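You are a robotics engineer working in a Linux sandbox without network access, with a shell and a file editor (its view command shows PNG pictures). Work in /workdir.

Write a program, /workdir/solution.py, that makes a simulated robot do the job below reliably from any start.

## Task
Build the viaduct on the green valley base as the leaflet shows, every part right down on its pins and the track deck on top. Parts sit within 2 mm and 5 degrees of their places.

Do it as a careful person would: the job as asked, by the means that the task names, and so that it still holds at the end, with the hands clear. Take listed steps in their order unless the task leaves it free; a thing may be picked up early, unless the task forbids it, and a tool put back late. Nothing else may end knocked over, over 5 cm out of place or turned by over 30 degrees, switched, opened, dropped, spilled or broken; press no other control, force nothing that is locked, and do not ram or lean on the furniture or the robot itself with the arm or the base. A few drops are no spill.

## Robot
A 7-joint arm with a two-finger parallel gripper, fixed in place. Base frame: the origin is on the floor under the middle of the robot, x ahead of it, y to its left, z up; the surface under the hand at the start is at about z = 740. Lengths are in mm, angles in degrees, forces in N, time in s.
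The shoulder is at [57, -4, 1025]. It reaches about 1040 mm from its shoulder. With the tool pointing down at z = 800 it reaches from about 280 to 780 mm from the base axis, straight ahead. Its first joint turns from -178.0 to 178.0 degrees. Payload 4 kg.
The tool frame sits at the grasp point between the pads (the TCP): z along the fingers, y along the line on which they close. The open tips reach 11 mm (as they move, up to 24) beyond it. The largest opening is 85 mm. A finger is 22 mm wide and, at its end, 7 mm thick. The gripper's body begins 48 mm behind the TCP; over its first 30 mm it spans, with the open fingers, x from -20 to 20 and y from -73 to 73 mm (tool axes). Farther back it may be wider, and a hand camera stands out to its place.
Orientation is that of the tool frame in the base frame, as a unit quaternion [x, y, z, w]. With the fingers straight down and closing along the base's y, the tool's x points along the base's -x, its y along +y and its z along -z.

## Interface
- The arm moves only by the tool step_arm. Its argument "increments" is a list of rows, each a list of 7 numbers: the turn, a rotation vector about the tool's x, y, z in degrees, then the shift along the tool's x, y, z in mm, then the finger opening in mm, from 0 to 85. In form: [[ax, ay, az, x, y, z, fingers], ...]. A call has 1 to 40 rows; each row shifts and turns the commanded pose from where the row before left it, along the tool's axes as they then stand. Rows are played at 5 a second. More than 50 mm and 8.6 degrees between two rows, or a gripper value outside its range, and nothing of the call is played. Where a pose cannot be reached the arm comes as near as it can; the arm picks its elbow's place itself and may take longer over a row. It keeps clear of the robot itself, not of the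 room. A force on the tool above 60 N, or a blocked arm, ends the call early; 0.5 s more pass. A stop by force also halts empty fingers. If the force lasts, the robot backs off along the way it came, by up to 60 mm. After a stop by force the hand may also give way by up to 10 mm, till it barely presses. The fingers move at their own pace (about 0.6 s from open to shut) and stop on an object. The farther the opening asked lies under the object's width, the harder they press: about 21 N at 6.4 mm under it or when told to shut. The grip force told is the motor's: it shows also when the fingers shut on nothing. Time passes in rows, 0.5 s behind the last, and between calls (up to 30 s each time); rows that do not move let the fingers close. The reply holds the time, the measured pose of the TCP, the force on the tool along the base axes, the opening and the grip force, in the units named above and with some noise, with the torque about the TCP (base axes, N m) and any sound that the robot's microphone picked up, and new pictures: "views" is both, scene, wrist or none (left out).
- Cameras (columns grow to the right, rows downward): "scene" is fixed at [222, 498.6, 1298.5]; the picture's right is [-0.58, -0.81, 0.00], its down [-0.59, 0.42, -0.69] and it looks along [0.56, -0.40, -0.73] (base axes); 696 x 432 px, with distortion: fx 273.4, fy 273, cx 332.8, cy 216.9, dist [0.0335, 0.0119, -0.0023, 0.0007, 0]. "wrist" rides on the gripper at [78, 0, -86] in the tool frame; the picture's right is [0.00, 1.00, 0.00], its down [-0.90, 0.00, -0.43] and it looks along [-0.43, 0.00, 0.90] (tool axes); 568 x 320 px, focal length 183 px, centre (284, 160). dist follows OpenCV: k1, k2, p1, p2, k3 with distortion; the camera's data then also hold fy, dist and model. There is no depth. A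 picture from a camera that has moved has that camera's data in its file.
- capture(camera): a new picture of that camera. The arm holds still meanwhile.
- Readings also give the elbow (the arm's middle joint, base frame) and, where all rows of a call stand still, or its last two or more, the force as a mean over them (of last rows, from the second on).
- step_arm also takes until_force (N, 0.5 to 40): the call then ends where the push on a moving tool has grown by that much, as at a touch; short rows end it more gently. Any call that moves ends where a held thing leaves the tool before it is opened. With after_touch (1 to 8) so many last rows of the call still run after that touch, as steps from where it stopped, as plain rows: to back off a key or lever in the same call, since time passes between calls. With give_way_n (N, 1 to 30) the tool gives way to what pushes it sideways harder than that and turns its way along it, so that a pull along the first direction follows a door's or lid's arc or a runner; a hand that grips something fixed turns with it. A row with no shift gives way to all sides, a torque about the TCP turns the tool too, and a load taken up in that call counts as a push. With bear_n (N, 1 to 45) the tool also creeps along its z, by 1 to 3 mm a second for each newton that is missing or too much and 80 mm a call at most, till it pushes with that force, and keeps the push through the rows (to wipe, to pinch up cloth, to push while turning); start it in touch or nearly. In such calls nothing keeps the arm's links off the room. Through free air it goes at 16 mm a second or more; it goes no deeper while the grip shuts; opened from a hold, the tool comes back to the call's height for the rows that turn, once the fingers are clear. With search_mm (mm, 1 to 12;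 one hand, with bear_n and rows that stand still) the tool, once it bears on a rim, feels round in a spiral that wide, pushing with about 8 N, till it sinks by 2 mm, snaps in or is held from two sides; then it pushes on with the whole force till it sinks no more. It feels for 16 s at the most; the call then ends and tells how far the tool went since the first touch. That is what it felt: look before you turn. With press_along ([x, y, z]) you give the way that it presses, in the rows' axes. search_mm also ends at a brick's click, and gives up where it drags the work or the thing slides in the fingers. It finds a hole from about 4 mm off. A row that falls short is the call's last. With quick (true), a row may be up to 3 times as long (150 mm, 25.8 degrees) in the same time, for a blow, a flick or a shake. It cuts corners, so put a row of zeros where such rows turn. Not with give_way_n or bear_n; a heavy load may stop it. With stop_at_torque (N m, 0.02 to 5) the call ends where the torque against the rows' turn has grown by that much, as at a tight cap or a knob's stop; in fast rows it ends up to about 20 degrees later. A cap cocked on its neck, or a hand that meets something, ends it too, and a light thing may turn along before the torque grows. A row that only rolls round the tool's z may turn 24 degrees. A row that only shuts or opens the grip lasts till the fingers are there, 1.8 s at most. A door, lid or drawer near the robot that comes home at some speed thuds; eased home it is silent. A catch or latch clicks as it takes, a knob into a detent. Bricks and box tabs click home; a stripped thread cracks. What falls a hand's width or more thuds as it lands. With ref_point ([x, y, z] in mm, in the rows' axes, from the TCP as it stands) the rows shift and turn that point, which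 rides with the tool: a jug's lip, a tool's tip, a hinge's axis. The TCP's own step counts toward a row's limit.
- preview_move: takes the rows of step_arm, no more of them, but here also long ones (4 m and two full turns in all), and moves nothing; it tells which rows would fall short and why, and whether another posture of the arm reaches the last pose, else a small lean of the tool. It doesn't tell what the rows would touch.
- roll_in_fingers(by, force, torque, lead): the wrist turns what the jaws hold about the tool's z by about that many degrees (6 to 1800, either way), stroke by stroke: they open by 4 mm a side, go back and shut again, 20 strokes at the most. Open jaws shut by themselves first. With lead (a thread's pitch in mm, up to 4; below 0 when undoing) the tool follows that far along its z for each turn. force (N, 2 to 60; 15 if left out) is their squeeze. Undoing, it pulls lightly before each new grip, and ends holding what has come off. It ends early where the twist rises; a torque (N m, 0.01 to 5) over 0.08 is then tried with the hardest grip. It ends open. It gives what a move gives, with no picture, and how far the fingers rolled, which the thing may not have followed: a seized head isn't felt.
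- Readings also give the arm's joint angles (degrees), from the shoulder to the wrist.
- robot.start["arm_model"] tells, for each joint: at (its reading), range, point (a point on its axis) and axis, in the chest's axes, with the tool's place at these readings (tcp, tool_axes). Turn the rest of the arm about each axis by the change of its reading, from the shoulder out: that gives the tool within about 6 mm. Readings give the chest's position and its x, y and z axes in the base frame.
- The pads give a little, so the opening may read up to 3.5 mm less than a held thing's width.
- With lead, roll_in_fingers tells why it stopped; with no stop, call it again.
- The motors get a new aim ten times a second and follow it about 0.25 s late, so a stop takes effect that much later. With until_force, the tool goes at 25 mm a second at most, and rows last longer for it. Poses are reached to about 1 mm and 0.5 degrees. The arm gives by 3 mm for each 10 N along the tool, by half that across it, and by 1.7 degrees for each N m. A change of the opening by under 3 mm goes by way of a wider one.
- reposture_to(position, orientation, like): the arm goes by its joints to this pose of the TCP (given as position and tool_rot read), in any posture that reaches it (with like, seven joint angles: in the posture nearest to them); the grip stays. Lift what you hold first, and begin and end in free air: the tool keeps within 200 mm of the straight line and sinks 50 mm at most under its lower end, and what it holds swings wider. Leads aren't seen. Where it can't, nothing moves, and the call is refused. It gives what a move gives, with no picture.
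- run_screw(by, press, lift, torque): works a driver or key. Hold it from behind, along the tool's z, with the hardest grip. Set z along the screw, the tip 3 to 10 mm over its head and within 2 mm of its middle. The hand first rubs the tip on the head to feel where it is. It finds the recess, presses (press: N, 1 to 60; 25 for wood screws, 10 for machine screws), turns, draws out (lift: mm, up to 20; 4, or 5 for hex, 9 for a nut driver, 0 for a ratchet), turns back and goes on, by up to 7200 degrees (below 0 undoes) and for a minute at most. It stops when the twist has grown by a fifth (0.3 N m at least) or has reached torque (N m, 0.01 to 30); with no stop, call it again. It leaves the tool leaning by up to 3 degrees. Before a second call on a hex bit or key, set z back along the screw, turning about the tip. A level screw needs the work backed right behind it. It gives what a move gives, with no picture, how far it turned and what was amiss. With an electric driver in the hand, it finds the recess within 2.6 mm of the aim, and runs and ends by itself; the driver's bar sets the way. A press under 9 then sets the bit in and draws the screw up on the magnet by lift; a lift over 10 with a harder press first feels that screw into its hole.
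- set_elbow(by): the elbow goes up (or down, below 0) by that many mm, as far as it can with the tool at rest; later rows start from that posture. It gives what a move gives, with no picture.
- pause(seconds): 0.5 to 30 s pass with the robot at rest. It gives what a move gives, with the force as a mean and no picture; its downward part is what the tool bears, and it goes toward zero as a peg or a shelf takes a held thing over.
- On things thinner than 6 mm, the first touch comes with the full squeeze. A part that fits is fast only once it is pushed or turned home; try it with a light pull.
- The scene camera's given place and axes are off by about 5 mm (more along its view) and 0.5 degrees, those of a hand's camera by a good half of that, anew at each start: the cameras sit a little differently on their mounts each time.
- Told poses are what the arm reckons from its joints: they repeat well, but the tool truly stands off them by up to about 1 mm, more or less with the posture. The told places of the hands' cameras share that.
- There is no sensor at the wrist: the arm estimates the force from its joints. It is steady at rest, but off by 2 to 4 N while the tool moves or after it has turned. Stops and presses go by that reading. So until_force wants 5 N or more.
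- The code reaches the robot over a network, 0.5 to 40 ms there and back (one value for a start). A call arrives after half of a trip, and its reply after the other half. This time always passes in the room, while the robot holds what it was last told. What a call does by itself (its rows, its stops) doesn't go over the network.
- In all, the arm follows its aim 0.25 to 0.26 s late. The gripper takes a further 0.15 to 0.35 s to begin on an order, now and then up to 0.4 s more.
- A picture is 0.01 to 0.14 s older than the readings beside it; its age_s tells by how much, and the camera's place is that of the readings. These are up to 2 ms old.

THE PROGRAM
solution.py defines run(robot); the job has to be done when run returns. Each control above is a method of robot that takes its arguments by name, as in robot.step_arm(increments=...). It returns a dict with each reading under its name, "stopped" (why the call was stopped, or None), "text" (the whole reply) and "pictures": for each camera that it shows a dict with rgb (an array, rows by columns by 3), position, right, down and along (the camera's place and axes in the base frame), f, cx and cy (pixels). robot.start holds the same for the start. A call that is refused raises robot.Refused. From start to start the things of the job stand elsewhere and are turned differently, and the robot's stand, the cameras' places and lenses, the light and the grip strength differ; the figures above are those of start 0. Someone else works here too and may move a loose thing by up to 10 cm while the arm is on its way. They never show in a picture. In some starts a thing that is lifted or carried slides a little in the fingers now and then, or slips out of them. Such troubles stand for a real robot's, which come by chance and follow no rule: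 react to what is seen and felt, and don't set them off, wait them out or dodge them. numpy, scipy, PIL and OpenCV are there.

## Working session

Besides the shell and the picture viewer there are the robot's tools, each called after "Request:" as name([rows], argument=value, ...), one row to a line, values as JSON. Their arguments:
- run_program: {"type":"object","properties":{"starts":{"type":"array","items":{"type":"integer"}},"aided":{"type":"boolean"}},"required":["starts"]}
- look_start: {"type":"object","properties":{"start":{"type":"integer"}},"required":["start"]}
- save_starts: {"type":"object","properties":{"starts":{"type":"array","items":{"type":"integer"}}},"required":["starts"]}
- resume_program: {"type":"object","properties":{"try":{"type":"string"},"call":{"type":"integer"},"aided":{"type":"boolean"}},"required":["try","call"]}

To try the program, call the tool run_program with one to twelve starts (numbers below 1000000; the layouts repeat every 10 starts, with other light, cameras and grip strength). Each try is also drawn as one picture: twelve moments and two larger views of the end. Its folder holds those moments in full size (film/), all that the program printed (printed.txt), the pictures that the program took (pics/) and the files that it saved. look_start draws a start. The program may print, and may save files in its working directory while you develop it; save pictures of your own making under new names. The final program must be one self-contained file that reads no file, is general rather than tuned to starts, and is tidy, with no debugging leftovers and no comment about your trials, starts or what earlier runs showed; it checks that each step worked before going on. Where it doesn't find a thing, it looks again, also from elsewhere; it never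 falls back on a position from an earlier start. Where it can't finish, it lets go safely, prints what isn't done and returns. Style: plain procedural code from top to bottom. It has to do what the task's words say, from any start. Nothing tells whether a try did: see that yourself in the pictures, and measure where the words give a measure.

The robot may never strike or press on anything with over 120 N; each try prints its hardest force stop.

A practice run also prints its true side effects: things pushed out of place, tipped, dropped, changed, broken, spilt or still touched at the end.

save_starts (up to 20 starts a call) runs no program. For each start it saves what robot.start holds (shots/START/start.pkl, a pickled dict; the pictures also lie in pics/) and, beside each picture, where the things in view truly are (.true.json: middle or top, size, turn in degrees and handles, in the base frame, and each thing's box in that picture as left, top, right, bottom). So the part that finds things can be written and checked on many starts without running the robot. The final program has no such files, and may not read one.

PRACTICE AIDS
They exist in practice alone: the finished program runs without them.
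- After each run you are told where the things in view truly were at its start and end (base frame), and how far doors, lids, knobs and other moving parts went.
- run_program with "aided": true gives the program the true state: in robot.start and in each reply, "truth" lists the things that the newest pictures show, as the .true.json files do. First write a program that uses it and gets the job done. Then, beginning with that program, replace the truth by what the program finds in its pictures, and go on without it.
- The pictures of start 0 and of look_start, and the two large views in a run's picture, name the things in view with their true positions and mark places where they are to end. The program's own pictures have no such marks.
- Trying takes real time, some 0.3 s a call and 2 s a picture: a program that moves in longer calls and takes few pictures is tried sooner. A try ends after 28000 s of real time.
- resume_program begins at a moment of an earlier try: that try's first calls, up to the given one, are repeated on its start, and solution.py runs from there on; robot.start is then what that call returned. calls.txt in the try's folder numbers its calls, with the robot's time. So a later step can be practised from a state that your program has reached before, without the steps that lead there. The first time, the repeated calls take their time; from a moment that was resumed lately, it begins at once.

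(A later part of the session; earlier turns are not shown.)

```bash
cd /workdir && cat src/s1_shapes.py src/s2_arm.py
```

```text
"""Builds the viaduct on the valley base, in the order of the leaflet.

The hand camera is calibrated on the grain of the table. The base and the parts are found by
fitting their known shapes to pictures. Each part is looked at closely, picked up, measured in the
fingers, lowered on its pins by feel and checked. Lengths are in mm and angles in degrees; a pose is
a 4 x 4 matrix in the robot's base frame.
"""
import itertools

import cv2
import numpy as np
from scipy import ndimage
from scipy.optimize import least_squares
from scipy.spatial import ConvexHull
from scipy.spatial.transform import Rotation


# ---------------------------------------------------------------- poses

UP = np.array([0.0, 0.0, 1.0])


def pose(position=(0, 0, 0), turn=(0, 0, 0)):
    """The pose with that position and rotation vector."""
    result = np.eye(4)
    result[:3, :3] = cv2.Rodrigues(np.radians(np.array(turn, float)))[0]
    result[:3, 3] = position
    return result


def flat_pose(x, y, z, yaw=0.0):
    return pose((x, y, z), (0, 0, yaw))


def inverse(frame):
    return np.linalg.inv(frame)


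def moved(frame, points):
    return np.asarray(points) @ frame[:3, :3].T + frame[:3, 3]


def raised(frame, height):
    return pose((0, 0, height)) @ frame


def turned_about(frame, point, turn):
    return pose(point, turn) @ pose(-np.asarray(point)) @ frame


def turn_of(frame):
    return Rotation.from_matrix(frame[:3, :3]).as_rotvec(degrees=True)


def heading(vector):
    return np.degrees(np.arctan2(vector[1], vector[0]))


def length(vector):
    return np.linalg.norm(vector, axis=-1)


def unit(vector):
    return vector / np.maximum(length(vector), 1e-9)[..., None]


def angle_between(a, b):
    return np.degrees(np.arccos(np.clip(unit(a) @ unit(b), -1, 1)))


def lattice(*axes):
    """All combinations of the values along the axes, one to a row."""
    return np.stack(np.meshgrid(*axes, indexing="ij"), -1).reshape(-1, len(axes)).astype(float)


def around(span, step):
    """Values from -span to span, with zero among them, at most a step apart."""
    return np.linspace(-span, span, 2 * int(np.ceil(span / step)) + 1)


# ---------------------------------------------------------------- shapes

def solid(corners, is_pin=False):
    """A convex body: its corners and its outward face planes."""
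    corners = np.array(corners, float)
    planes = ConvexHull(corners).equations
    first = np.unique(planes.round(4) + 0.0, axis=0, return_index=True)[1]
    return {"corners": corners, "planes": planes[first], "is_pin": is_pin}


def block(xs, ys, zs):
    return solid(list(itertools.product(xs, ys, zs)))


def pin(x, y, z, radius, height):
    rings = ((radius, 0), (radius, height - radius * 0.9), (1.0, height))
    angles = np.arange(8) * np.pi / 4
    return solid([(x + r * np.cos(a), y + r * np.sin(a), z + h) for r, h in rings for a in angles],
                 is_pin=True)


def depth_outside(body, points):
    """For each point, how far it lies outside the body's planes (below 0: inside)."""
    return (points @ body["planes"][:, :3].T + body["planes"][:, 3]).max(-1)


def inside_any(bodies, points):
    result = np.zeros(len(points), bool)
    for body in bodies:
        result |= depth_outside(body, points) < 0
    return result


def edge_pieces(bodies, piece_length):
    """The edges in short pieces: rows of middle, half vector, both face normals and a pin flag."""
    pieces = []
    for body in bodies:
        corners, planes = body["corners"], body["planes"]
        others = [other for other in bodies if other is not body]
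        on_face = np.abs(corners @ planes[:, :3].T + planes[:, 3]) < 1e-3
        for i, j in itertools.combinations(range(len(planes)), 2):
            ends = corners[on_face[:, i] & on_face[:, j]]
            if len(ends) < 2:
                continue
            count = int(np.ceil(length(ends[1] - ends[0]) / piece_length))
            half = (ends[1] - ends[0]) / count / 2
            a, b = planes[i, :3], planes[j, :3]
            beside = 0.1 * unit(np.array([b - 2 * a, a - 2 * b, a + b]))
            for k in range(count):
                middle = ends[0] + half * (2 * k + 1)
                filled = inside_any(others, middle + beside)
                is_seam = (filled[0] or filled[1]) and not filled[2]
                if not is_seam:
                    pieces.append([*middle, *half, *a, *b, body["is_pin"]])
    return np.array(pieces)


def skin_points(bodies, spacing):
    """Points that cover the faces of the bodies, corners and edges included."""
    points = []
    for body in bodies:
        for a, b, c in body["corners"][ConvexHull(body["corners"]).simplices]:
            count = int(np.ceil(max(length(a - b), length(b - c), length(c - a)) / spacing))
            steps = lattice(range(count + 1), range(count + 1))
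            steps = steps[steps.sum(1) <= count] / count
            points.append(a + steps @ [b - a, c - a])
    points = np.concatenate(points)
    first = np.unique(np.round(points / (0.7 * spacing)), axis=0, return_index=True)[1]
    return np.concatenate([points[first]] + [body["corners"] for body in bodies])


def resting_poses(corners, middle):
    """The ways in which a body can lie on the plane z = 0, the upright one first."""
    planes = solid(corners)["planes"]
    rests = []
    for plane in planes[np.argsort(planes[:, 2])]:
        height = -plane[:3] @ middle - plane[3]
        margin = -np.sort(planes[:, :3] @ (middle + height * plane[:3]) + planes[:, 3])[-2]
        if margin > 0.06 * height:
            axis = unit(np.cross(UP, plane[:3]) + (1e-6, 0, 0))
            rests.append(pose((0, 0, height), axis * angle_between(plane[:3], -UP)) @ pose(-middle))
    return rests


def shape(bodies, colour, grip_axes=(), piece_length=7.0):
    """A part of the kit. Its origin is the middle of its underside; x runs along the viaduct."""
    bulk = np.concatenate([body["corners"] for body in bodies if not body["is_pin"]])
    corners = np.concatenate([body["corners"] for body in bodies])
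    middle = (bulk.min(0) + bulk.max(0)) / 2
    return {"bodies": bodies, "colour": colour, "grip_axes": grip_axes, "corners": corners,
            "size": np.ptp(bulk, axis=0), "middle": middle, "rests": resting_poses(corners, middle),
            "edges": edge_pieces(bodies, piece_length), "skin": skin_points(bodies, piece_length)}


def pin_pair(x, z):
    return [pin(x, y, z, 2.5, 8.2) for y in (-9, 9)]


def pier_shape(height):
    return shape([block((-9, 9), (-16, 16), (0, height))] + pin_pair(0, height), "stone", (0, 1))


def channel(half_length, outer, inner, bottom, floor, top):
    xs = (-half_length, half_length)
    return [block(xs, (-outer, outer), (bottom, floor)),
            block(xs, (inner, outer), (floor, top)), block(xs, (-outer, -inner), (floor, top))]


FOOTING_OUTLINE = ((-13, -19), (0, -28), (13, -19), (13, 19), (0, 28), (-13, 19))
VALLEY_X = (-216, -167, -110, -70, -42, 42, 70, 110, 167, 216)
VALLEY_Z = (60, 60, 36, 36, 12, 12, 24, 24, 60, 60)
VALLEY_HALF_WIDTH = 48
RIVER_HALF_WIDTH = 42


def valley_shape():
    slices = [solid([(VALLEY_X[k], y, z) for k in (i, i + 1) for z in (0, VALLEY_Z[k])
                     for y in (-VALLEY_HALF_WIDTH, VALLEY_HALF_WIDTH)])
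              for i in range(len(VALLEY_X) - 1)]
    pins = [body for x in (-192, -90, 0, 90, 192)
            for body in pin_pair(x, np.interp(x, VALLEY_X, VALLEY_Z))]
    valley = shape(slices + pins, "green", piece_length=10.0)
    banks = [[x, y, min(VALLEY_Z), 0, 4, 0, *UP, *UP, 0]
             for x in (-RIVER_HALF_WIDTH, RIVER_HALF_WIDTH) for y in range(-44, 45, 8)]
    valley["edges"] = np.concatenate([valley["edges"], banks])
    return valley


SHAPES = {
    "base": valley_shape(),
    "abutment": shape([block((-20, 20), (-19, 19), (0, 40)), block((-9.4, 20), (-19, 19), (40, 59)),
                       pin(-16, 0, 40, 2, 5)], "stone", (0, 1)),
    "footing": shape([solid([(x, y, z) for x, y in FOOTING_OUTLINE for z in (0, 14)])]
                     + pin_pair(0, 14), "grey", (0,)),
    "short pier": pier_shape(38),
    "medium pier": pier_shape(50),
    "tall pier": pier_shape(62),
    "cap": shape([block((-12, 12), (-19, 19), (0, 12)), pin(-6, 0, 12, 2, 5), pin(6, 0, 12, 2, 5)],
                 "grey", (0, 1)),
    "girder": shape(channel(44.4, 11.6, 8.55, 0, 6, 16), "red", (1,)),
    "deck": shape(channel(179.8, 14.6, 12.6, 7, 10, 17) + [block((-179.8, 179.8), (-8, 8), (0, 7))],
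                  "part", (1,), piece_length=12.0),
}

# The leaflet: each part with its place on the base (x, z, yaw), in building order.
LEAFLET = [
    ("abutment", -190, 60, 180), ("abutment", 190, 60, 0),
    ("footing", -90, 36, 0), ("footing", 0, 12, 0), ("footing", 90, 24, 0),
    ("short pier", -90, 50, 0), ("tall pier", 0, 26, 0), ("medium pier", 90, 38, 0),
    ("cap", -90, 88, 0), ("cap", 0, 88, 0), ("cap", 90, 88, 0),
    ("girder", -135, 100, 0), ("girder", -45, 100, 0), ("girder", 45, 100, 0),
    ("girder", 135, 100, 0),
    ("deck", 0, 109, 0),
]


def tip_reach(opening):
    """How far the finger tips stand beyond the TCP; the fingers swing on links."""
    return np.sqrt(57.15 ** 2 - (opening / 2 - 4.9) ** 2) - 32.0


def hand_bodies(opening):
    """The two fingers and the rest of the hand, as convex bodies in the tool frame."""
    tip, y = tip_reach(opening), opening / 2

    def pair(half_width, *outline):
        return [solid([(x, side * b, z) for x in (-half_width, half_width) for b, z in outline])
                for side in (-1, 1)]

    fingers = pair(11, (y, tip), (y + 7.5, tip), (y + 12.5, tip - 8), (y + 14, tip - 38),
                   (y, tip - 38))
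    rest = pair(19.5, (y, tip - 45), (y + 14, tip - 45), (22, -92), (5, -92), (5, -82))
    rest += pair(14, (y, tip - 37), (y + 30, tip - 38), (69 + y / 9, -48 - y / 1.5), (60, -96),
                 (25, -100))
    angles = np.arange(12) * np.pi / 6
    rest += [block((-18, 18), (-30, 30), (-100, -53)),
             solid([(r * np.cos(a), r * np.sin(a), z) for a in angles
                    for r, z in ((39, -95), (42, -330))]),
             block((-56, -28), (-20, 20), (-132, -85)),
             solid([(x, b, z) for x, z in ((92, -82), (103, -108), (64, -95), (38, -135))
                    for b in (-22, 22)]),
             block((30, 80), (-47, 47), (-170, -138))]
    return fingers, rest


# ---------------------------------------------------------------- the arm's joints

SHOULDER = np.array([60.0, 0.0, 1025.0])
UPPER_ARM, FOREARM, HAND_LENGTH = 420.8, 314.4, 309.5
JOINT_LIMITS = np.array([175, 126, 175, 145, 175, 117, 175])
FULL_REACH = 728.0
SWIVELS = np.radians(np.arange(-60, 61, 10))


def tool_pose(position, camera_side, tilt):
    """The hand with its camera toward a heading; a tilt above 0 swings the fingers that way too."""
    return pose(position, (0, 0, camera_side)) @ pose(turn=(0, -tilt, 0)) @ pose(turn=(180, 0, 0))


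def wrist_of(tool):
    return tool[:3, 3] - HAND_LENGTH * tool[:3, 2]


def arm_at(joints):
    """The tool's pose and the elbow's place at these joint angles."""
    q = joints
    elbow = (pose(SHOULDER, (0, 0, q[0])) @ pose(turn=(0, q[1], 0))
             @ pose((0, 0, UPPER_ARM), (0, 0, -q[2])))
    tool = (elbow @ pose(turn=(0, q[3], 0)) @ pose((0, 0, FOREARM), (0, 0, -q[4]))
            @ pose(turn=(0, q[5], 0)) @ pose((0, 0, HAND_LENGTH), (0, 0, 180 - q[6])))
    return tool, elbow[:3, 3]


def postures(tool):
    """Joint angles and elbow places that give this pose, one for each swivel of the elbow."""
    line = wrist_of(tool) - SHOULDER
    span = length(line)
    if not 200 < span < UPPER_ARM + FOREARM:
        return np.zeros((0, 7)), np.zeros((0, 3))
    ahead = line / span
    side = unit(np.cross(UP, ahead))
    along = (span ** 2 + UPPER_ARM ** 2 - FOREARM ** 2) / (2 * span)
    out = np.outer(np.cos(SWIVELS), np.cross(ahead, side)) + np.outer(np.sin(SWIVELS), side)
    upper = (along * ahead + np.sqrt(UPPER_ARM ** 2 - along ** 2) * out) / UPPER_ARM
    fore = (line - UPPER_ARM * upper) / FOREARM
    hand = np.broadcast_to(tool[:3, 2], fore.shape)
    shoulder_axis, elbow_axis = unit(np.cross(UP, upper)), unit(np.cross(upper, fore))
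    wrist_axis = unit(np.cross(fore, hand))

    def roll(a, b, axis):
        return np.arctan2((np.cross(a, b) * axis).sum(-1), (a * b).sum(-1))

    joints = [np.stack([np.arctan2(upper[:, 1], upper[:, 0]), np.arccos(upper[:, 2]),
                        -roll(shoulder_axis, elbow_axis, upper), roll(upper, fore, elbow_axis),
                        -roll(elbow_axis, flip * wrist_axis, fore),
                        roll(fore, hand, flip * wrist_axis),
                        -roll(flip * wrist_axis, -tool[:3, 1], hand)], 1) for flip in (1, -1)]
    return np.degrees(np.concatenate(joints)), np.tile(SHOULDER + UPPER_ARM * upper, (2, 1))


def best_posture(job, tool):
    """The easiest joint angles for a pose and their strain, or None where there are none."""
    joints, elbows = postures(tool)
    if length(wrist_of(tool) - SHOULDER) > FULL_REACH + 1 or not len(joints):
        return None
    room = (JOINT_LIMITS - np.abs(joints)).min(1)
    from_wall = wall_distance(job, elbows)
    strain = (np.tile(SWIVELS, 2) ** 2 + (np.maximum(30 - room, 0) / 25) ** 2
              + 2 * (np.maximum(22 - np.abs(joints[:, 5]), 0) / 15) ** 2
              + (joints[:, 4] / 140) ** 2 + 0.3 * (joints[:, 5] < 0)
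              + (np.maximum(12 - joints[:, 1], 0) / 12) ** 2
              + (np.maximum(150 - from_wall, 0) / 50) ** 2)
    strain[(room < 7) | (from_wall < 90) | (np.abs(joints[:, 0]) > 120)] = np.inf
    best = strain.argmin()
    return (joints[best], strain[best]) if np.isfinite(strain[best]) else None


def leaned_into_reach(tool, pivot):
    """The pose, leaned about a point as little as brings it into reach, and that lean."""
    axis = unit(np.cross(wrist_of(tool) - pivot, SHOULDER - pivot))
    far, arm = length(SHOULDER - pivot), length(wrist_of(tool) - pivot)
    widest = np.arccos(np.clip((far ** 2 + arm ** 2 - FULL_REACH ** 2) / (2 * far * arm), -1, 1))
    lean = max(angle_between(wrist_of(tool) - pivot, SHOULDER - pivot) - np.degrees(widest), 0.0)
    return turned_about(tool, pivot, lean * axis), lean


def wall_distance(job, points):
    """How far each point is from the nearest wall or leaflet."""
    distance = np.full(len(points), 1000.0)
    for wall in job["walls"]:
        distance = np.minimum(distance, depth_outside(wall, points))
    return distance
```

```bash
cd /workdir && cat src/s3_move.py src/s4_camera.py
```

```text
# ---------------------------------------------------------------- obstacles

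FAR = 25.0


def bodies_at(bodies, frame):
    back = inverse(frame)
    return [{"corners": moved(frame, body["corners"]), "planes": body["planes"] @ back,
             "is_pin": body["is_pin"]} for body in bodies]


def known_things(job):
    return ([job["base"]] if job["base"] else []) + job["built"] + job["loose"]


def obstacles(job, without=None):
    """All that stands on the table as convex bodies, packed for clearance()."""
    bodies = list(job["clutter"])
    for thing in known_things(job):
        if thing is not without:
            boxed = [block(*zip(b["corners"].min(0), b["corners"].max(0))) if b["is_pin"] else b
                     for b in SHAPES[thing["kind"]]["bodies"]]
            bodies += bodies_at(boxed, thing["pose"])
    return {"low": np.array([body["corners"].min(0) for body in bodies]) - FAR,
            "high": np.array([body["corners"].max(0) for body in bodies]) + FAR,
            "planes": np.array([np.resize(body["planes"], (8, 4)) for body in bodies])}


def clearance(things, points):
    """The least distance of the points from the obstacles, up to FAR."""
    least = FAR
    near = ((things["low"] < points.max(0)) & (things["high"] > points.min(0))).all(1)
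    for planes, high in zip(things["planes"][near], things["high"][near]):
        low_points = points[points[:, 2] < high[2]]
        least = min(least, (planes[:, :3] @ low_points.T + planes[:, 3:]).max(0).min())
    return least


def hand_points(job, opening):
    """Points on the fingers and on the rest of the hand, in the tool frame."""
    key = int(round(opening))
    if key not in job["hand points"]:
        fingers, rest = hand_bodies(key)
        job["hand points"][key] = skin_points(fingers, 5), skin_points(rest, 13)
    return job["hand points"][key]


def hand_room(job, things, tool, opening):
    """The room round the hand; its bulky upper part is given a wider berth than the fingers."""
    fingers, rest = (moved(tool, points) for points in hand_points(job, opening))
    return min(clearance(things, fingers), clearance(things, rest) - 3,
               wall_distance(job, fingers).min() - 3, wall_distance(job, rest).min() - 6,
               rest[:, 2].min() - job["table"] - 5)


# ---------------------------------------------------------------- moving

def take_in(job, reply):
    """Keeps the readings of a reply."""
    job["reply"] = reply
    job["tool"] = pose(reply["position"],
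                       Rotation.from_quat(reply["tool_rot"]).as_rotvec(degrees=True))
    job["opening"] = float(np.clip(reply["gripper_width"], 0, 85))
    return reply


def slide(job, goal, step=30.0, **options):
    """Moves the tool straight to a pose and tells whether it got there."""
    start = job["tool"]
    shift, turn = goal[:3, 3] - start[:3, 3], turn_of(inverse(start) @ goal)
    count = int(np.clip(np.ceil(max(length(shift) / step, length(turn) / 5)), 1, 40))
    rows = [[*turn / count, *shift @ (start @ pose(turn=turn * k / count))[:3, :3] / count,
             job["grip"]] for k in range(count)]
    reply = take_in(job, job["robot"].step_arm(increments=np.array(rows).tolist(), **options))
    return not reply["stopped"] and length(job["tool"][:3, 3] - goal[:3, 3]) < 3


def settle_at(job, goal):
    """Takes out the small error that is left after a move."""
    for _ in range(3):
        error = inverse(job["tool"]) @ goal
        if length(error[:3, 3]) < 0.3 and length(turn_of(error)) < 0.25:
            break
        slide(job, goal)


def set_grip(job, opening):
    job["grip"] = float(opening)
    take_in(job, job["robot"].step_arm(increments=[[0, 0, 0, 0, 0, 0, job["grip"]]] * 2))


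def tip_of(tool):
    return moved(tool, (0, 0, 20))


def hover(tool, height):
    above = raised(tool, height)
    return leaned_into_reach(above, tip_of(above))[0]


def nearest_posture(tool, like):
    joints = postures(tool)[0]
    joints = joints[(np.abs(joints) < JOINT_LIMITS - 2).all(1)]
    return joints[length(joints - like).argmin()] if len(joints) else None


def room_at(job, things, tool):
    """The room round the hand and what it holds."""
    room = hand_room(job, things, tool, job["opening"])
    if job["held"]:
        part = moved(tool @ job["in hand"], SHAPES[job["held"]["kind"]]["skin"])
        room = min(room, clearance(things, part), wall_distance(job, part).min(),
                   part[:, 2].min() - job["table"])
    return min(room, tip_of(tool)[2] - job["table"] - 10)


def swing_is_free(job, things, start, end):
    """Whether the arm can go by its joints from one posture to the other."""
    ends = [arm_at(start)[0], arm_at(end)[0]]
    a, b = (tool[:3, 3] for tool in ends)
    needed = np.clip(min(room_at(job, things, tool) for tool in ends) - 1, 6, 14)
    count = int(max(length(b - a) / 12, np.abs(end - start).max() / 5)) + 3
    for share in np.linspace(0, 1, count):
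        tool, elbow = arm_at(start + share * (end - start))
        strays = length(tool[:3, 3] - a - share * (b - a)) > 150 or tool[2, 3] < min(a[2], b[2]) - 30
        if strays or wall_distance(job, elbow[None])[0] < 80 or room_at(job, things, tool) < needed:
            return False
    return True


def off_the_walls(job, tool):
    """The pose, shifted level until the hand has room to swing."""
    points = moved(tool, hand_points(job, job["opening"])[1])
    for wall in job["walls"]:
        lack = max(30 - depth_outside(wall, points).min(), 0)
        tool = pose(lack * unit(wall["planes"][0, :3] * (1, 1, 0))) @ tool
    return tool


def routes(job, goal, joints):
    """Ways to a pose, the lowest first: where to rise to, the swings' stops and where to sink from."""
    now = np.array(job["reply"]["joint angles"])
    ahead = heading(job["middle"] - SHOULDER[:2])
    for detour in (False, True):
        for level in job["table"] + np.array([110, 135, 160, 185, 215, 250]):
            above = [hover(tool, max(level - tool[2, 3], 0)) for tool in (job["tool"], goal)]
            first, last = (off_the_walls(job, tool) for tool in above)
            stops = [(first, nearest_posture(first, now)), (last, nearest_posture(last, joints))]
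            for end in (first, last) if detour else ():
                side = np.clip(heading(moved(flat_pose(0, 0, 0, -ahead), end[:3, 0])), -155, 155)
                middle = tool_pose([*job["middle"], max(first[2, 3], last[2, 3])], ahead + side, 0)
                stops.insert(-1, (middle, (best_posture(job, middle) or [None])[0]))
            if all(angles is not None for _, angles in stops):
                yield above[0], stops, above[1]


def slide_through(job, poses):
    """Slides along the poses in turn and tells whether nothing stopped the arm."""
    for tool in poses:
        if length(tool[:3, 3] - job["tool"][:3, 3]) > 2:
            slide(job, tool)
            if job["reply"]["stopped"]:
                return False
    return True


def swing(job, tool, joints):
    try:
        reply = job["robot"].reposture_to(
            position=tool[:3, 3].tolist(), like=joints.tolist(),
            orientation=Rotation.from_matrix(tool[:3, :3]).as_quat().tolist())
    except job["robot"].Refused:
        return False
    return not take_in(job, reply)["stopped"]


def travel(job, goal):
    """Takes the tool over all obstacles to a pose in free air and tells whether it got there."""
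    found = best_posture(job, goal)
    things = obstacles(job, job["held"])
    for rise_to, stops, sink_from in routes(job, goal, found[0]) if found else ():
        if all(swing_is_free(job, things, a[1], b[1]) for a, b in zip(stops, stops[1:])):
            return (slide_through(job, [rise_to, stops[0][0]])
                    and all(swing(job, *stop) for stop in stops[1:])
                    and slide_through(job, [sink_from, goal])
                    and length(job["tool"][:3, 3] - goal[:3, 3]) < 4)
    return False


# ---------------------------------------------------------------- pictures

def project(view, points):
    """Pixel places of points; those behind the camera land far outside the picture."""
    local = (points - view["camera"][:3, 3]) @ view["camera"][:3, :3]
    return local[..., :2] / np.maximum(local[..., 2:], 1e-3) * view["focal"] + view["centre"]


def rays(view, pixels):
    flat = (pixels - view["centre"]) / view["focal"]
    return flat @ view["camera"][:3, :2].T + view["camera"][:3, 2]


def on_level(view, pixels, z):
    """Where the pixels' rays meet a level plane."""
    eye, way = view["camera"][:3, 3], rays(view, pixels)
    return eye + way * (z - eye[2]) / np.minimum(way[..., 2:], -1e-3)


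def look_up(image, pixels, outside=0):
    """The image's values at the nearest pixels."""
    u, v = np.moveaxis(np.rint(np.clip(pixels, -9, 9999)).astype(int), -1, 0)
    within = (u >= 0) & (v >= 0) & (u < image.shape[1]) & (v < image.shape[0])
    return np.where(within, image[v * within, u * within], outside)


def from_above(view, image, points, outside=0.0):
    """The image as it falls on a two-dimensional grid of points."""
    pixels = np.clip(project(view, points), -9, 9999).astype(np.float32)
    return cv2.remap(image.astype(np.float32), pixels, None, cv2.INTER_LINEAR, borderValue=outside)


def outline_mask(view, bodies, frame, margin=0):
    """The pixels that the bodies cover, widened by a margin."""
    mask = np.zeros(view["rgb"].shape[:2], np.uint8)
    for body in bodies:
        corners = moved(frame, body["corners"])
        depth = (corners - view["camera"][:3, 3]) @ view["camera"][:3, 2] - 8
        cuts = [corners[i] + (corners[j] - corners[i]) * depth[i] / (depth[i] - depth[j])
                for i in np.flatnonzero(depth > 0) for j in np.flatnonzero(depth <= 0)]
        if (depth > 0).any():
            pixels = project(view, np.array([*corners[depth > 0], *cuts]))
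            cv2.fillConvexPoly(mask, cv2.convexHull(np.rint(pixels).astype(np.int32)), 1)
    return cv2.dilate(mask, np.ones((2 * margin + 1,) * 2, np.uint8)) > 0


def ramp(values, zero, one):
    return np.clip((values - zero) / (one - zero), 0, 1)


def tones(rgb):
    """Lightness, redness and yellowness, all logarithmic: light and colour cast only shift them."""
    red, green, blue = np.moveaxis(np.log(cv2.GaussianBlur(rgb, (0, 0), 0.8) + 2), -1, 0)
    return np.stack([(red + green + blue) / 3, red - green, green - blue], -1)


def wood_tone(view, tone, table):
    """The tone of the table top, which is the large yellowish area within the arm's reach."""
    pixels = lattice(range(0, tone.shape[1], 4), range(0, tone.shape[0], 4))
    places = on_level(view, pixels, table)
    u, v = pixels.astype(int).T
    samples = tone[v, u]
    likely = (view["clear"][v, u] & (length(places[:, :2]) < 900) & (samples[:, 0] > 3.9)
              & (samples[:, 1] > -0.06) & (samples[:, 1] < 0.3))
    samples = samples[likely] if likely.sum() > 50 else samples
    yellow = np.percentile(samples[:, 2], 88)
    return np.median(samples[np.abs(samples[:, 2] - yellow + 0.03) < 0.08], 0)


def sort_colours(job, view, wood=None):
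    """Gives each pixel its likeness, from 0 to 1, to each of the kit's colours."""
    tone = tones(view["rgb"])
    wood = wood_tone(view, tone, job["table"]) if wood is None else wood.copy()
    woody = view["clear"] & (length(tone[..., 1:] - wood[1:]) < 0.05)
    if woody.sum() > 2000:
        wood[0] = np.percentile(tone[woody, 0], 60)
    light, red, yellow = np.moveaxis(tone - wood, -1, 0)
    green = ramp(red, -0.10, -0.17) * ramp(yellow, 0.0, 0.12)
    neutral = ramp(red, 0.25, 0.15) * ramp(red, -0.28, -0.18) * (1 - green)
    dull = ramp(yellow + 1.2 * red + 0.27 * np.clip(light, -1.25, 0), -0.12, -0.19)
    pale = ramp(yellow + 0.08 * np.clip(light, -1, 0), -0.09, -0.15)
    colours = {"green": green,
               "blue": ramp(red, -0.22, -0.35) * ramp(yellow, -0.12, -0.22),
               "red": ramp(red, 0.2, 0.36),
               "grey": neutral * pale * ramp(light, -1.5, -1.1),
               "stone": neutral * dull * ramp(light, 0.12, -0.02)}
    colours["part"] = np.max([colours["red"], neutral * dull, pale * ramp(red, -0.3, -0.2),
                              ramp(red - yellow, 0.12, 0.2)], axis=0)
    colours["thing"] = np.max([*colours.values(), dull, ramp(light, -1.0, -1.3)], axis=0)
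    colours["not table"] = np.maximum(colours["thing"], ramp(light, -0.4, -0.6))
    view["colours"] = {name: cv2.morphologyEx(image, cv2.MORPH_CLOSE, np.ones((5, 5)))
                       for name, image in colours.items()}
    view["wood"] = wood


def aim_view(job, view):
    """Applies the hand camera's calibration to a view and masks the hand in it."""
    view["camera"] = view["tool"] @ job["mount"]
    fingers, rest = hand_bodies(view["opening"])
    margin = 2 if job["calibrated"] else 14
    view["clear"] = ~(outline_mask(view, fingers, view["tool"], margin)
                      | outline_mask(view, rest[:5], view["tool"], 2 * margin))


def told_pose(picture):
    axes = np.stack([picture[name] for name in ("right", "down", "along")], 1)
    return pose(picture["position"], Rotation.from_matrix(axes).as_rotvec(degrees=True))


def make_view(job, reply, camera):
    picture = reply["pictures"][camera]
    rgb = np.asarray(picture["rgb"], np.float32)
    view = {"tool": job["tool"], "camera": told_pose(picture), "opening": job["opening"], "rgb": rgb,
            "focal": np.array([picture["f"], picture.get("fy", picture["f"])]),
            "centre": np.array([picture["cx"], picture["cy"]])}
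    if "dist" in picture:
        lens = np.diag([*view["focal"], 1.0])
        lens[:2, 2] = view["centre"]
        view["rgb"] = cv2.undistort(rgb, lens, np.asarray(picture["dist"], float))
    view["clear"] = view["rgb"].max(-1) > 0
    if camera == "wrist":
        aim_view(job, view)
    sort_colours(job, view, job["wood"] if camera == "wrist" else None)
    return view


def snap(job, camera="wrist"):
    """Lets the arm come to rest and takes a picture."""
    reply = job["robot"].step_arm(increments=[[0, 0, 0, 0, 0, 0, job["grip"]]], views=camera)
    return make_view(job, take_in(job, reply), camera)


def vantage(job, target, camera_side, tilt, distance):
    """The tool pose that shows a point at that distance, clear of the fingers."""
    tool = tool_pose((0, 0, 0), camera_side, tilt)
    seen = moved(tool @ job["mount"], distance * unit(np.array([0, -0.15, 1])))
    return pose(target - seen) @ tool


def look_at(job, target, camera_side, tilt, distance):
    """Takes a picture of a point from as near the wished vantage as the arm can get."""
    things = obstacles(job, job["held"])
    changes = lattice(around(100, 20), around(40, 10), (0, 30, 60))
    tried = 0
    for turn, nod, back in changes[np.argsort(length(changes / (30, 15, 40)), kind="stable")]:
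        tool = vantage(job, target, camera_side + turn, tilt + nod, distance + back)
        found = best_posture(job, tool)
        if found and found[1] < 2.5 and room_at(job, things, tool) > 15:
            if travel(job, tool):
                return [snap(job)]
            tried += 1
            if tried == 3:
                break
    return []


# ---------------------------------------------------------------- calibration

def table_grid(job, xs, ys):
    """A grid of points on the table, laid out along the base."""
    grid = moved(job["front"], lattice(xs, ys, [0])).reshape(len(xs), len(ys), 3)
    grid[..., 2] = job["table"]
    return grid


def grain_matches(job, views):
    """Pixels that show the same spot of wood grain in two views, with their weights."""
    grid = table_grid(job, np.arange(-400, 401), np.arange(-520, 81))
    maps = []
    for view in views:
        flat = from_above(view, np.log(view["rgb"] @ np.float32([0.2, 0.4, 0.4]) + 4), grid)
        eye = view["camera"][:3, 3]
        usable = from_above(view, view["clear"] & (view["colours"]["thing"] < 0.7), grid) > 0.9
        usable &= length(grid - eye) ** 2 / (eye[2] - job["table"]) < 620
        maps.append((cv2.GaussianBlur(flat, (0, 0), 1.2) - cv2.GaussianBlur(flat, (0, 0), 5),
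                     cv2.erode(usable.astype(np.uint8), np.ones((55, 55)), borderValue=0)))
    matches = []
    for i, j in itertools.combinations(range(len(views)), 2):
        found = []
        for a, b in np.argwhere((maps[i][1] & maps[j][1])[30:-30:20, 30:-30:20]) * 20 + 30:
            fit = cv2.matchTemplate(maps[j][0][a - 30:a + 31, b - 30:b + 31],
                                    maps[i][0][a - 18:a + 19, b - 18:b + 19], cv2.TM_CCOEFF_NORMED)
            k, m = np.unravel_index(fit.argmax(), fit.shape)
            if fit[k, m] < 0.7 or min(k, m) == 0 or max(k, m) == 24:
                continue
            c = fit[k - 1:k + 2, m - 1:m + 2].astype(float)
            mixed = (c[2, 2] + c[0, 0] - c[0, 2] - c[2, 0]) / 4
            sharpness = -np.array([[c[2, 1] + c[0, 1] - 2 * c[1, 1], mixed],
                                   [mixed, c[1, 2] + c[1, 0] - 2 * c[1, 1]]])
            if np.linalg.eigvalsh(sharpness)[0] > 0.003:
                slope = np.array([c[2, 1] - c[0, 1], c[1, 2] - c[1, 0]]) / 2
                shift = np.linalg.solve(sharpness, slope) + (k - 12, m - 12)
                axes = job["front"][:3, :2]
                found.append((project(views[i], grid[a, b]),
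                              project(views[j], grid[a, b] + axes @ shift),
                              axes @ np.linalg.cholesky(sharpness / 0.15)))
        if found:
            matches.append((i, j, *(np.array(column) for column in zip(*found))))
    return matches


def calibrate(job, views):
    """Finds how the camera sits on its mount, and the table's height, so that all views agree."""
    values, table, mount = np.zeros(7), job["table"], job["mount"]

    def mismatch(values, matches):
        error = pose(values[:3], values[3:6])
        aimed = [dict(view, camera=view["tool"] @ mount @ error) for view in views]
        z = table + values[6]
        gaps = [np.einsum("ni,nij->nj", on_level(aimed[i], a, z) - on_level(aimed[j], b, z), w)
                for i, j, a, b, w in matches]
        return np.concatenate([gap.ravel() for gap in gaps] + [values / (9, 9, 9, 1, 1, 1, 9)])

    for tolerance in (1.0, 0.3, 0.25):
        matches = grain_matches(job, views)
        as_told = tolerance < 1 and abs(values[6]) < 3
        limits = np.array([30, 30, 30, 5, 5, 5, 0.2 if as_told else 40])
        result = least_squares(mismatch, np.clip(values, -0.9 * limits, 0.9 * limits), args=(matches,),
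                               bounds=(-limits, limits), loss="cauchy", f_scale=tolerance)
        values = result.x
        job.update(mount=mount @ pose(values[:3], values[3:6]), table=table + values[6])
        job["calibrated"] = len(result.fun) > 200 and np.median(np.abs(result.fun)) < 0.5
        for view in views:
            aim_view(job, view)
    return job["calibrated"]
```

```bash
cd /workdir && cat src/s5_fit.py src/s6_survey.py src/s7_find.py
```

```text
# ---------------------------------------------------------------- fitting shapes to pictures

PROFILE_STEP = 0.5


def middle_of(thing):
    return moved(thing["pose"], SHAPES[thing["kind"]]["middle"])


def bulk_of(kind):
    return [body for body in SHAPES[kind]["bodies"] if not body["is_pin"]]


def blockers(things):
    """The face planes of the things' bodies, packed for is_hidden()."""
    return np.array([np.resize(body["planes"], (8, 4)) @ inverse(thing["pose"])
                     for thing in things for body in bulk_of(thing["kind"])]).reshape(-1, 8, 4)


def is_hidden(planes, points, eye):
    """For each point, whether one of the bodies lies between it and the eye."""
    at_point = np.einsum("bpk,nk->nbp", planes[..., :3], points) + planes[..., 3] + 0.2
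    change = at_point - (planes[..., :3] @ eye + planes[..., 3] + 0.2)
    crossing = at_point / np.where(change == 0, 1e-9, change)
    enters = np.where(change >= 0, crossing, 0).max(2, initial=0)
    leaves = np.where(change < 0, crossing, 1).min(2, initial=1)
    return (enters < leaves).any(1)


def in_sight(view, planes, points):
    shown = look_up(view["clear"], project(view, points), False)
    shown[shown] = ~is_hidden(planes, points[shown], view["camera"][:3, 3])
    return shown


def seen_edges(view, things, planes):
    """The middles and ends of those edge pieces of the things that a view shows."""
    middles, ends = [], []
    for thing in things:
        edges = SHAPES[thing["kind"]]["edges"]
        to_eye = moved(inverse(thing["pose"]), view["camera"][:3, 3]) - edges[:, :3]
        one, other = ((to_eye * edges[:, k:k + 3]).sum(1) > 0 for k in (6, 9))
        edges = edges[np.where(edges[:, 12] > 0, one ^ other, one | other)]
        middles.append(moved(thing["pose"], edges[:, :3]))
        ends.append(moved(thing["pose"], edges[:, :3] + edges[:, 3:6]))
    middles, ends = np.concatenate(middles), np.concatenate(ends)
    shown = in_sight(view, planes, middles)
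    return middles[shown], ends[shown]


def edge_profiles(view, pixels, along, across, steps):
    """Across each piece, step by step: how strong an edge lies there, and exactly where."""
    offsets = PROFILE_STEP * np.arange(-steps - 5, steps + 6)
    line = pixels[:, None] + across[:, None] * offsets[:, None]
    colour = np.mean([cv2.remap(view["rgb"], np.float32(line + share * along[:, None]), None,
                                cv2.INTER_CUBIC, borderMode=cv2.BORDER_REPLICATE)
                      for share in around(0.8, 0.3)], axis=0)
    level = ndimage.gaussian_filter1d(colour, 6, axis=1) + 6
    change = ndimage.gaussian_filter1d(colour, 1.4, axis=1, order=1) / PROFILE_STEP
    in_light = (change * unit(level)).sum(-1)
    size = np.sqrt(9 * (change ** 2).sum(-1) - 8.5 * in_light ** 2)
    before, after = np.roll(size, 1, 1), np.roll(size, -1, 1)
    is_peak = (size >= before) & (size > after) & look_up(view["clear"], line, False)
    where = offsets + PROFILE_STEP * (after - before) / np.maximum(4 * size - 2 * (before + after), 1e-6)
    strength = is_peak * size ** 2 / (size ** 2 + (0.05 * length(level)) ** 2)
    return strength[:, 5:-5], np.where(is_peak, where, offsets)[:, 5:-5]


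def measure_edges(things, planes, views, moves, steps):
    """For all seen edge pieces: weight, shift in pixels for each move, and the edges near by."""
    pivot = middle_of(things[0])
    rows = []
    for view in views:
        middles, ends = seen_edges(view, things, planes)
        if len(middles):
            pixels = project(view, middles)
            along = project(view, ends) - pixels
            across = unit(along[:, ::-1] * (-1, 1))
            speeds = moves[:, None, :3] + np.cross(np.radians(moves[:, None, 3:]), middles - pivot)
            shifts = ((project(view, middles + speeds / 100) - pixels) * across).sum(-1).T * 100
            rows.append((np.minimum(length(along), 5) / 3, shifts,
                         *edge_profiles(view, pixels, along, across, steps)))
    return [np.concatenate(column) for column in zip(*rows)]


def best_on_grid(weights, shifts, strength):
    """The amounts of the moves, each within -1 and 1, that lay the most pieces on edges."""
    spans = np.minimum(np.abs(shifts).max(0), 15) + 0.01
    spacing = max(0.8, (np.prod(2 * spans + 1) / 4000) ** (1 / len(spans)))
    amounts = lattice(*[around(1, spacing / span) for span in spans])
    near = ndimage.gaussian_filter1d(ndimage.maximum_filter1d(strength, 3, axis=1),
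                                     1.2 * spacing, axis=1) * weights[:, None]
    places = PROFILE_STEP * (np.arange(near.shape[1]) - near.shape[1] // 2)
    scores = sum(np.interp(amounts @ shift, places, row, 0, 0) for shift, row in zip(shifts, near))
    return amounts[(scores * (1 - 0.03 * length(amounts))).argmax()]


def best_near_by(weights, shifts, strength, where, reach):
    """The amounts of the moves that lay the pieces best on the nearest edges."""
    nearest = (np.arange(len(where)), (strength * np.exp(-(where / reach) ** 2)).argmax(1))
    amounts = np.zeros(shifts.shape[1])
    for tolerance in reach * np.array([1, 0.6, 0.4, 0.3, 0.3]):
        trust = weights * strength[nearest] / (1 + ((shifts @ amounts - where[nearest]) / tolerance) ** 2)
        amounts = np.linalg.solve((shifts.T * trust) @ shifts + 0.3 * np.eye(len(amounts)),
                                  (shifts.T * trust) @ where[nearest])
    return amounts


def fit_edges(things, others, views, moves):
    """Moves the things as one until their edges lie on those in the views.

    Each move is a shift and a turn about the first thing's middle, as large as is to be searched.
    Gives the change of pose, the share of the edges that the pictures bear out, and their amount.
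    """
    change, moves = np.eye(4), np.array(moves, float)
    for steps, reach in ((30, None), (6, 1.8), (4, 1.2), (4, 1.0)):
        placed = [dict(thing, pose=change @ thing["pose"]) for thing in things]
        measured = measure_edges(placed, blockers(placed + others), views, moves, steps)
        if not measured or len(measured[0]) < 6:
            return np.eye(4), 0.0, 0.0
        weights, shifts, strength, where = measured
        amounts = best_near_by(*measured, reach) if reach else best_on_grid(*measured[:3])
        move = amounts @ moves
        change = pose(move[:3]) @ turned_about(change, middle_of(placed[0]), move[3:])
    borne_out = (strength * np.exp(-(where - (shifts @ amounts)[:, None]) ** 2)).max(1)
    return change, np.average(borne_out, weights=weights), weights.sum()


def level_moves(shift, turn):
    return np.diag([shift, shift, 0, 0, 0, turn])[[0, 1, 5]]


def colour_share(thing, others, views, unseen=0.0):
    """How much of what the views show of a thing has its colour."""
    shape = SHAPES[thing["kind"]]
    skin = moved(thing["pose"], shape["skin"])
    inner = moved(thing["pose"], shape["middle"]
                  + np.clip(shape["skin"] - shape["middle"], 3 - shape["size"] / 2, shape["size"] / 2 - 3))
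    planes = blockers([thing] + others)
    values = np.concatenate([look_up(view["colours"][shape["colour"]],
                                     project(view, inner[in_sight(view, planes, skin)]))
                             for view in views
                             if length(view["camera"][:3, 3] - middle_of(thing)) < 450] + [[]])
    return values.mean() if len(values) > 0.2 * len(skin) else unseen


# ---------------------------------------------------------------- the base and the room

LEAFLET_LEAN = 22.0
# Where to look, in the base's axes, with the turn and the tilt of the hand.
SURVEY_STOPS = ((130, -360, -50, 5), (220, -150, -40, 20), (230, 60, -20, 20), (90, -70, 0, 20),
                (0, 70, 0, 22), (-130, -70, 0, 20), (-240, 70, 10, 22), (-370, -60, 20, 20),
                (-350, -300, 70, 10), (-100, -400, 20, -5))


def base_likeness(views, z, guesses):
    """For each guess (x, y, yaw), how well grass and river lie where the base would have them."""
    top = lattice(around(200, 25), (-32, 0, 32), [0])
    rim = np.concatenate([lattice(around(200, 50), (-64, 64), [0]),
                          lattice((-232, 232), (-32, 0, 32), [0])])
    spots = np.concatenate([top, rim])
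    turn = np.exp(1j * np.radians(guesses[:, 2:]))
    flat = turn * (spots[:, 0] + 1j * spots[:, 1]) + guesses[:, :1] + 1j * guesses[:, 1:2]
    heights = np.broadcast_to(z + np.interp(spots[:, 0], VALLEY_X, VALLEY_Z), flat.shape)
    points = np.stack([flat.real, flat.imag, heights], -1)
    on_top = np.arange(len(spots)) < len(top)
    river = on_top & (np.abs(spots[:, 0]) < RIVER_HALF_WIDTH)
    total = np.zeros(len(guesses))
    for view in views:
        pixels = project(view, points)
        green, blue = (look_up(view["colours"][name] * view["clear"], pixels)
                       for name in ("green", "blue"))
        total += np.where(on_top, np.where(river, 2 * blue - green, green), -green - blue).sum(1)
    return total / len(top)


def spot_base(job, views):
    """Roughly places the base, by its colours. Its y axis points away from the robot."""
    guesses = lattice(np.arange(450, 900, 20), around(80, 2), around(40, 8))
    bearing = np.radians(guesses[:, 1])
    guesses = np.stack([guesses[:, 0] * np.cos(bearing), guesses[:, 0] * np.sin(bearing),
                        guesses[:, 1] + guesses[:, 2] - 90], 1)
    for span in (24, 6, 0):
        scores = base_likeness(views, job["table"], guesses)
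        best = guesses[scores >= scores.max() - 1e-6]
        best = best[len(best) // 2]
        guesses = best + span * lattice(*[around(1, 0.2)] * 3) * (1, 1, 0.3)
    if scores.max() < 0.45:
        return False
    job["front"] = flat_pose(best[0], best[1], job["table"], best[2])
    job["middle"] = moved(job["front"], (0, -240, 0))[:2]
    return True


def leaning_wall(slope, offset, left, right):
    front = np.array([slope, -1, np.tan(np.radians(LEAFLET_LEAN)), offset])
    return [front / length(front[:3]), [-1, 0, 0, left], [1, 0, 0, -right]]


def leaflet_walls(xs, ys, hidden):
    """A leaning wall for each long straight line behind which the table is hidden."""
    deep = ndimage.binary_opening(ndimage.binary_closing(hidden, np.ones((3, 5))), np.ones((1, 25)))
    foot = np.where(deep.any(1), ys[deep.argmax(1)], np.inf)
    lines = lattice(around(0.25, 0.01), np.arange(-100, 300, 2)) @ [xs, np.ones_like(xs)]
    walls = []
    for _ in range(3):
        line = lines[(np.abs(lines - foot) < 5).sum(1).argmax()]
        runs = ndimage.label(foot < line + 40)[0]
        votes = np.bincount(runs[np.abs(line - foot) < 5], minlength=1)
        if votes.max() > 40:
            run = runs == votes.argmax()
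            on_line = run & (np.abs(line - foot) < 5)
            walls.append(leaning_wall(*np.polyfit(xs[on_line], foot[on_line] - 2, 1),
                                      xs[run].min() - 10, xs[run].max() + 10))
            foot[run] = np.inf
    return walls


def find_walls(job, views):
    """Takes the table's ends for walls, and what hides it behind the base for leaning leaflets."""
    xs, ys = np.arange(-640, 641, 2.0), np.arange(-440, 301, 2.0)
    grid = table_grid(job, xs, ys)
    bare, seen = np.zeros((2, *grid.shape[:2]))
    for view in views:
        weight = from_above(view, view["clear"], grid) / length(grid - view["camera"][:3, 3]) ** 4
        bare += weight * (1 - from_above(view, view["colours"]["thing"], grid))
        seen += weight
    behind = ys > VALLEY_HALF_WIDTH + 10
    walls = leaflet_walls(xs, ys[behind], (bare < 0.25 * seen)[:, behind]) if job["base"] else []
    walls = walls or [leaning_wall(0, VALLEY_HALF_WIDTH, -2000, 2000)]
    job["dbg2"] = bare / (seen + 1e-30)  # DBG
    known = (seen[:, ~behind] > 0).sum(1)
    is_table = (bare > 0.5 * seen)[:, ~behind].sum(1) > np.maximum(0.35 * known, 10)
    for side in (-1, 1):
        end = (side * xs)[is_table].max(initial=0.0)
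        if ((side * xs > end) & (known > 60)).sum() > 20:
            walls.append([[-side, 0, 0, end + 1]])
    job["walls"] = [{"planes": np.array(planes) @ inverse(job["front"])} for planes in walls]


def seek_base(job):
    """Looks for the base in the first pictures and then, if need be, from above on all sides."""
    views = [make_view(job, job["reply"], camera) for camera in job["reply"]["pictures"]]
    for bearing in (0, -25, 25, None):
        if spot_base(job, views):
            find_walls(job, views)
            return True
        if bearing is not None:
            place = moved(flat_pose(0, 0, job["table"], bearing), (430, 0, 330))
            if travel(job, tool_pose(place, bearing, 35)):
                views += [snap(job), snap(job, "scene")]
    return False


def survey(job):
    """Pictures of the work area from all round: first by a turn of the wrist, then from afar."""
    away = heading(job["front"][:3, 1])
    first = np.sign(job["reply"]["joint angles"][6])
    views = []
    for turn in (135, 45, -45, -135):
        if travel(job, tool_pose([*job["middle"], job["table"] + 170], away + first * turn, 0)):
            views.append(snap(job))
    if views and not job["base"]:
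        job["wood"] = np.median([view["wood"] for view in views], axis=0)
        for view in views:
            sort_colours(job, view, job["wood"])
        spot_base(job, views)
        find_walls(job, views)
    for x, y, turn, tilt in SURVEY_STOPS:
        views += look_at(job, moved(job["front"], (x, y, 0)), away + turn, tilt, 270)
    return views


# ---------------------------------------------------------------- finding the parts

CELL = 3.0
LEAST_TRUST = 0.45


def missing_kinds(job):
    kinds = [kind for kind, *_ in LEAFLET]
    for thing in job["built"] + job["loose"]:
        kinds.remove(thing["kind"])
    return kinds


def place_base(job, views):
    """Fits the base to the views, whichever way round it stands."""
    fits = []
    for yaw in (0, 180):
        base = {"kind": "base", "pose": job["front"] @ flat_pose(0, 0, 0, yaw)}
        base["pose"][2, 3] = job["table"]
        for moves in (level_moves(20, 3), level_moves(3, 0.5)):
            change, share, _ = fit_edges([base], [], views, moves)
            base["pose"] = change @ base["pose"]
        fits.append((share, yaw, base))
    share, yaw, base = max(fits)
    if share > 0.4:
        job.update(base=base, front=base["pose"] @ flat_pose(0, 0, 0, yaw))
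        find_walls(job, views)
    return share > 0.4


def ground_height(job, points):
    """The height of the table or the base under each point."""
    x, y, _ = np.moveaxis(moved(inverse(job["base"]["pose"]), points), -1, 0)
    return job["table"] + np.interp(x, VALLEY_X, VALLEY_Z, 0, 0) * (np.abs(y) < VALLEY_HALF_WIDTH)


def unexplained(job, view):
    """The pixels that show neither the hand nor a known part."""
    bodies = [body for thing in job["built"] + job["loose"]
              for body in bodies_at(bulk_of(thing["kind"]), thing["pose"])]
    return view["clear"] & ~outline_mask(view, bodies, np.eye(4), 2)


def patches(job, views, colour):
    """Groups of points just above the ground where all views show something unknown."""
    grid = table_grid(job, np.arange(-520, 520, CELL), np.arange(-540, 120, CELL))
    grid[..., 2] = ground_height(job, grid) + 7
    points = grid.reshape(-1, 3)
    base = blockers([job["base"]])
    filled, empty = np.zeros((2, len(points)))
    looks = []
    for view in views:
        pixels = project(view, points)
        weight = look_up(unexplained(job, view), pixels) * ramp(
            length(points - view["camera"][:3, 3]), 700, 350)
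        likeness = look_up(view["colours"][colour], pixels)
        filled += weight * likeness
        looks.append(weight * (1 - likeness))
    likely = (filled > 1.5) & (wall_distance(job, points) > 8)
    for view, look in zip(views, looks):
        empty[likely] += look[likely] * ~is_hidden(base, points[likely], view["camera"][:3, 3])
    solid_cells = (likely & (empty < 0.22 * filled)).reshape(grid.shape[:2])
    labels, count = ndimage.label(ndimage.binary_opening(solid_cells, np.ones((3, 3))))
    return [grid[labels == label] for label in range(1, count + 1)]


def outline_scores(views, evidence, kind, frame, shifts):
    """For each shift of a pose, how much evidence the part's outline covers."""
    scores = np.zeros(len(shifts))
    middle = moved(frame, SHAPES[kind]["middle"])
    for view, image in zip(views, evidence):
        mask = outline_mask(view, bulk_of(kind), frame).astype(np.uint8)
        u, v, width, height = cv2.boundingRect(mask)
        if width:
            sums = cv2.matchTemplate(image[v:v + height + 60, u:u + width + 60],
                                     np.float32(mask[v:v + height, u:u + width]), cv2.TM_CCORR)
            scores += look_up(sums, project(view, middle + shifts) - project(view, middle) + 30)
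    return scores


def lying_guesses(job, kind, patch, rests):
    """Poses of a part that rests on a patch: a fan of turns for each way up and each way round."""
    shape, centre = SHAPES[kind], patch.mean(0)
    step = min(15, np.degrees(12 / shape["size"].max()))
    place = flat_pose(*centre[:2], ground_height(job, centre), long_axis(patch))
    return [[place @ flat_pose(0, 0, 0, yaw - long_axis(moved(rest, shape["corners"]))) @ rest
             for yaw in way + around(min(15, 4 * step), step)]
            for rest in rests
            for way in range(0, 180 if abs(rest[2, 2]) > 0.99 and kind != "abutment" else 360, 45)]


def long_axis(points):
    return heading(np.linalg.eigh(np.cov(points[:, :2].T))[1][:, 1])


def fit_patch(job, views, patch, kind, any_way_up):
    """The part of this kind that explains a patch best, with its merit and the trust in it."""
    shape, others = SHAPES[kind], known_things(job)
    evidence = [np.pad((2 * view["colours"][shape["colour"]] - 1) * view["telling"], 30)
                for view in views]
    shifts = lattice(around(20, 2), around(20, 2), [0])
    fans = lying_guesses(job, kind, patch, shape["rests"] if any_way_up else shape["rests"][:1])
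    scores = np.array([[outline_scores(views, evidence, kind, frame, shifts) for frame in fan]
                       for fan in fans])
    fits = []
    for fan, table in zip(fans, scores):
        if table.max() >= scores.max() - 0.4 * abs(scores.max()):
            turn, shift = np.unravel_index(table.argmax(), table.shape)
            thing = {"kind": kind, "pose": pose(shifts[shift]) @ fan[turn]}
            for reach in (9, 3):
                moves = level_moves(reach, np.degrees(2 * reach / shape["size"].max()))
                change, share, amount = fit_edges([thing], others, views, moves)
                thing["pose"] = change @ thing["pose"]
            covered = outline_scores(views, evidence, kind, thing["pose"], np.zeros((1, 3)))
            thing["merit"] = covered[0] + 30 * amount * (share - 0.4)
            thing["trust"] = share * colour_share(thing, others, views)
            fits.append(thing)
    return max(fits, key=lambda thing: thing["merit"])


def name_patch(job, views, patch, any_way_up):
    """The missing parts that a patch may show, the likeliest first."""
    centre, planes = patch.mean(0), blockers([job["base"]])
    views = sorted((view for view in views if in_sight(view, planes, patch[::7]).mean() > 0.5),
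                   key=lambda view: length(view["camera"][:3, 3] - centre))[:6]
    span = 2 * length(patch - centre).max()
    fits = []
    for kind in sorted(set(missing_kinds(job))) if views else ():
        shape = SHAPES[kind]
        likeness = np.mean([look_up(view["colours"][shape["colour"]], project(view, patch))
                            for view in views])
        if likeness > 0.3 and 0.3 < span / length(shape["size"]) < 2.6:
            fits.append(fit_patch(job, views, patch, kind, any_way_up))
    return sorted(fits, key=lambda thing: -thing["merit"])


def overlaps_known(job, thing):
    skin = moved(thing["pose"], SHAPES[thing["kind"]]["skin"])
    return any(depth_outside(body, skin).min() < -2.5 or length(middle_of(other) - middle_of(thing)) < 10
               for other in job["built"] + job["loose"]
               for body in bodies_at(bulk_of(other["kind"]), other["pose"]))


def find_parts(job, views, any_way_up):
    """Adds the missing parts that the views show to the loose ones."""
    while missing_kinds(job):
        for view in views:
            pixels = np.stack(np.indices(view["clear"].shape)[::-1], -1)
            ground = on_level(view, pixels.reshape(-1, 2), job["table"])
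            before_wall = (wall_distance(job, ground) < 4).reshape(view["clear"].shape)
            view["telling"] = np.float32(unexplained(job, view) * np.where(before_wall, 0.2, 1))
        named = [name_patch(job, views, patch, any_way_up) for patch in patches(job, views, "part")]
        count = len(job["loose"])
        for thing in sorted((fits[0] for fits in named if fits), key=lambda thing: -thing["trust"]):
            if (thing["trust"] > LEAST_TRUST and thing["kind"] in missing_kinds(job)
                    and not overlaps_known(job, thing)):
                job["loose"].append(thing)
        job.setdefault("dbg", []).append(named)  # DBG
        if len(job["loose"]) == count:
            break


def map_clutter(job, views):
    """Covers whatever else lies on the table with low blocks that the hand keeps out of."""
    tile = 12.0
    job["clutter"] = []
    known = obstacles(job)
    cells = np.concatenate([np.zeros((0, 3)), *patches(job, views, "not table")])
    tiles = np.unique(np.floor(moved(inverse(job["front"]), cells)[:, :2] / tile), axis=0) * tile
    strips = []
    for x, y in tiles:
        centre = moved(job["front"], [(x + tile / 2, y + tile / 2, 7)])
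        if clearance(known, centre) > 20 and wall_distance(job, centre)[0] > 30:
            if strips and strips[-1][0] == x and strips[-1][2] >= y - tile:
                strips[-1][2] = y + tile
            else:
                strips.append([x, y, y + tile])
    job["clutter"] = bodies_at([block((x, x + tile), ys, (0, 30)) for x, *ys in strips], job["front"])
```

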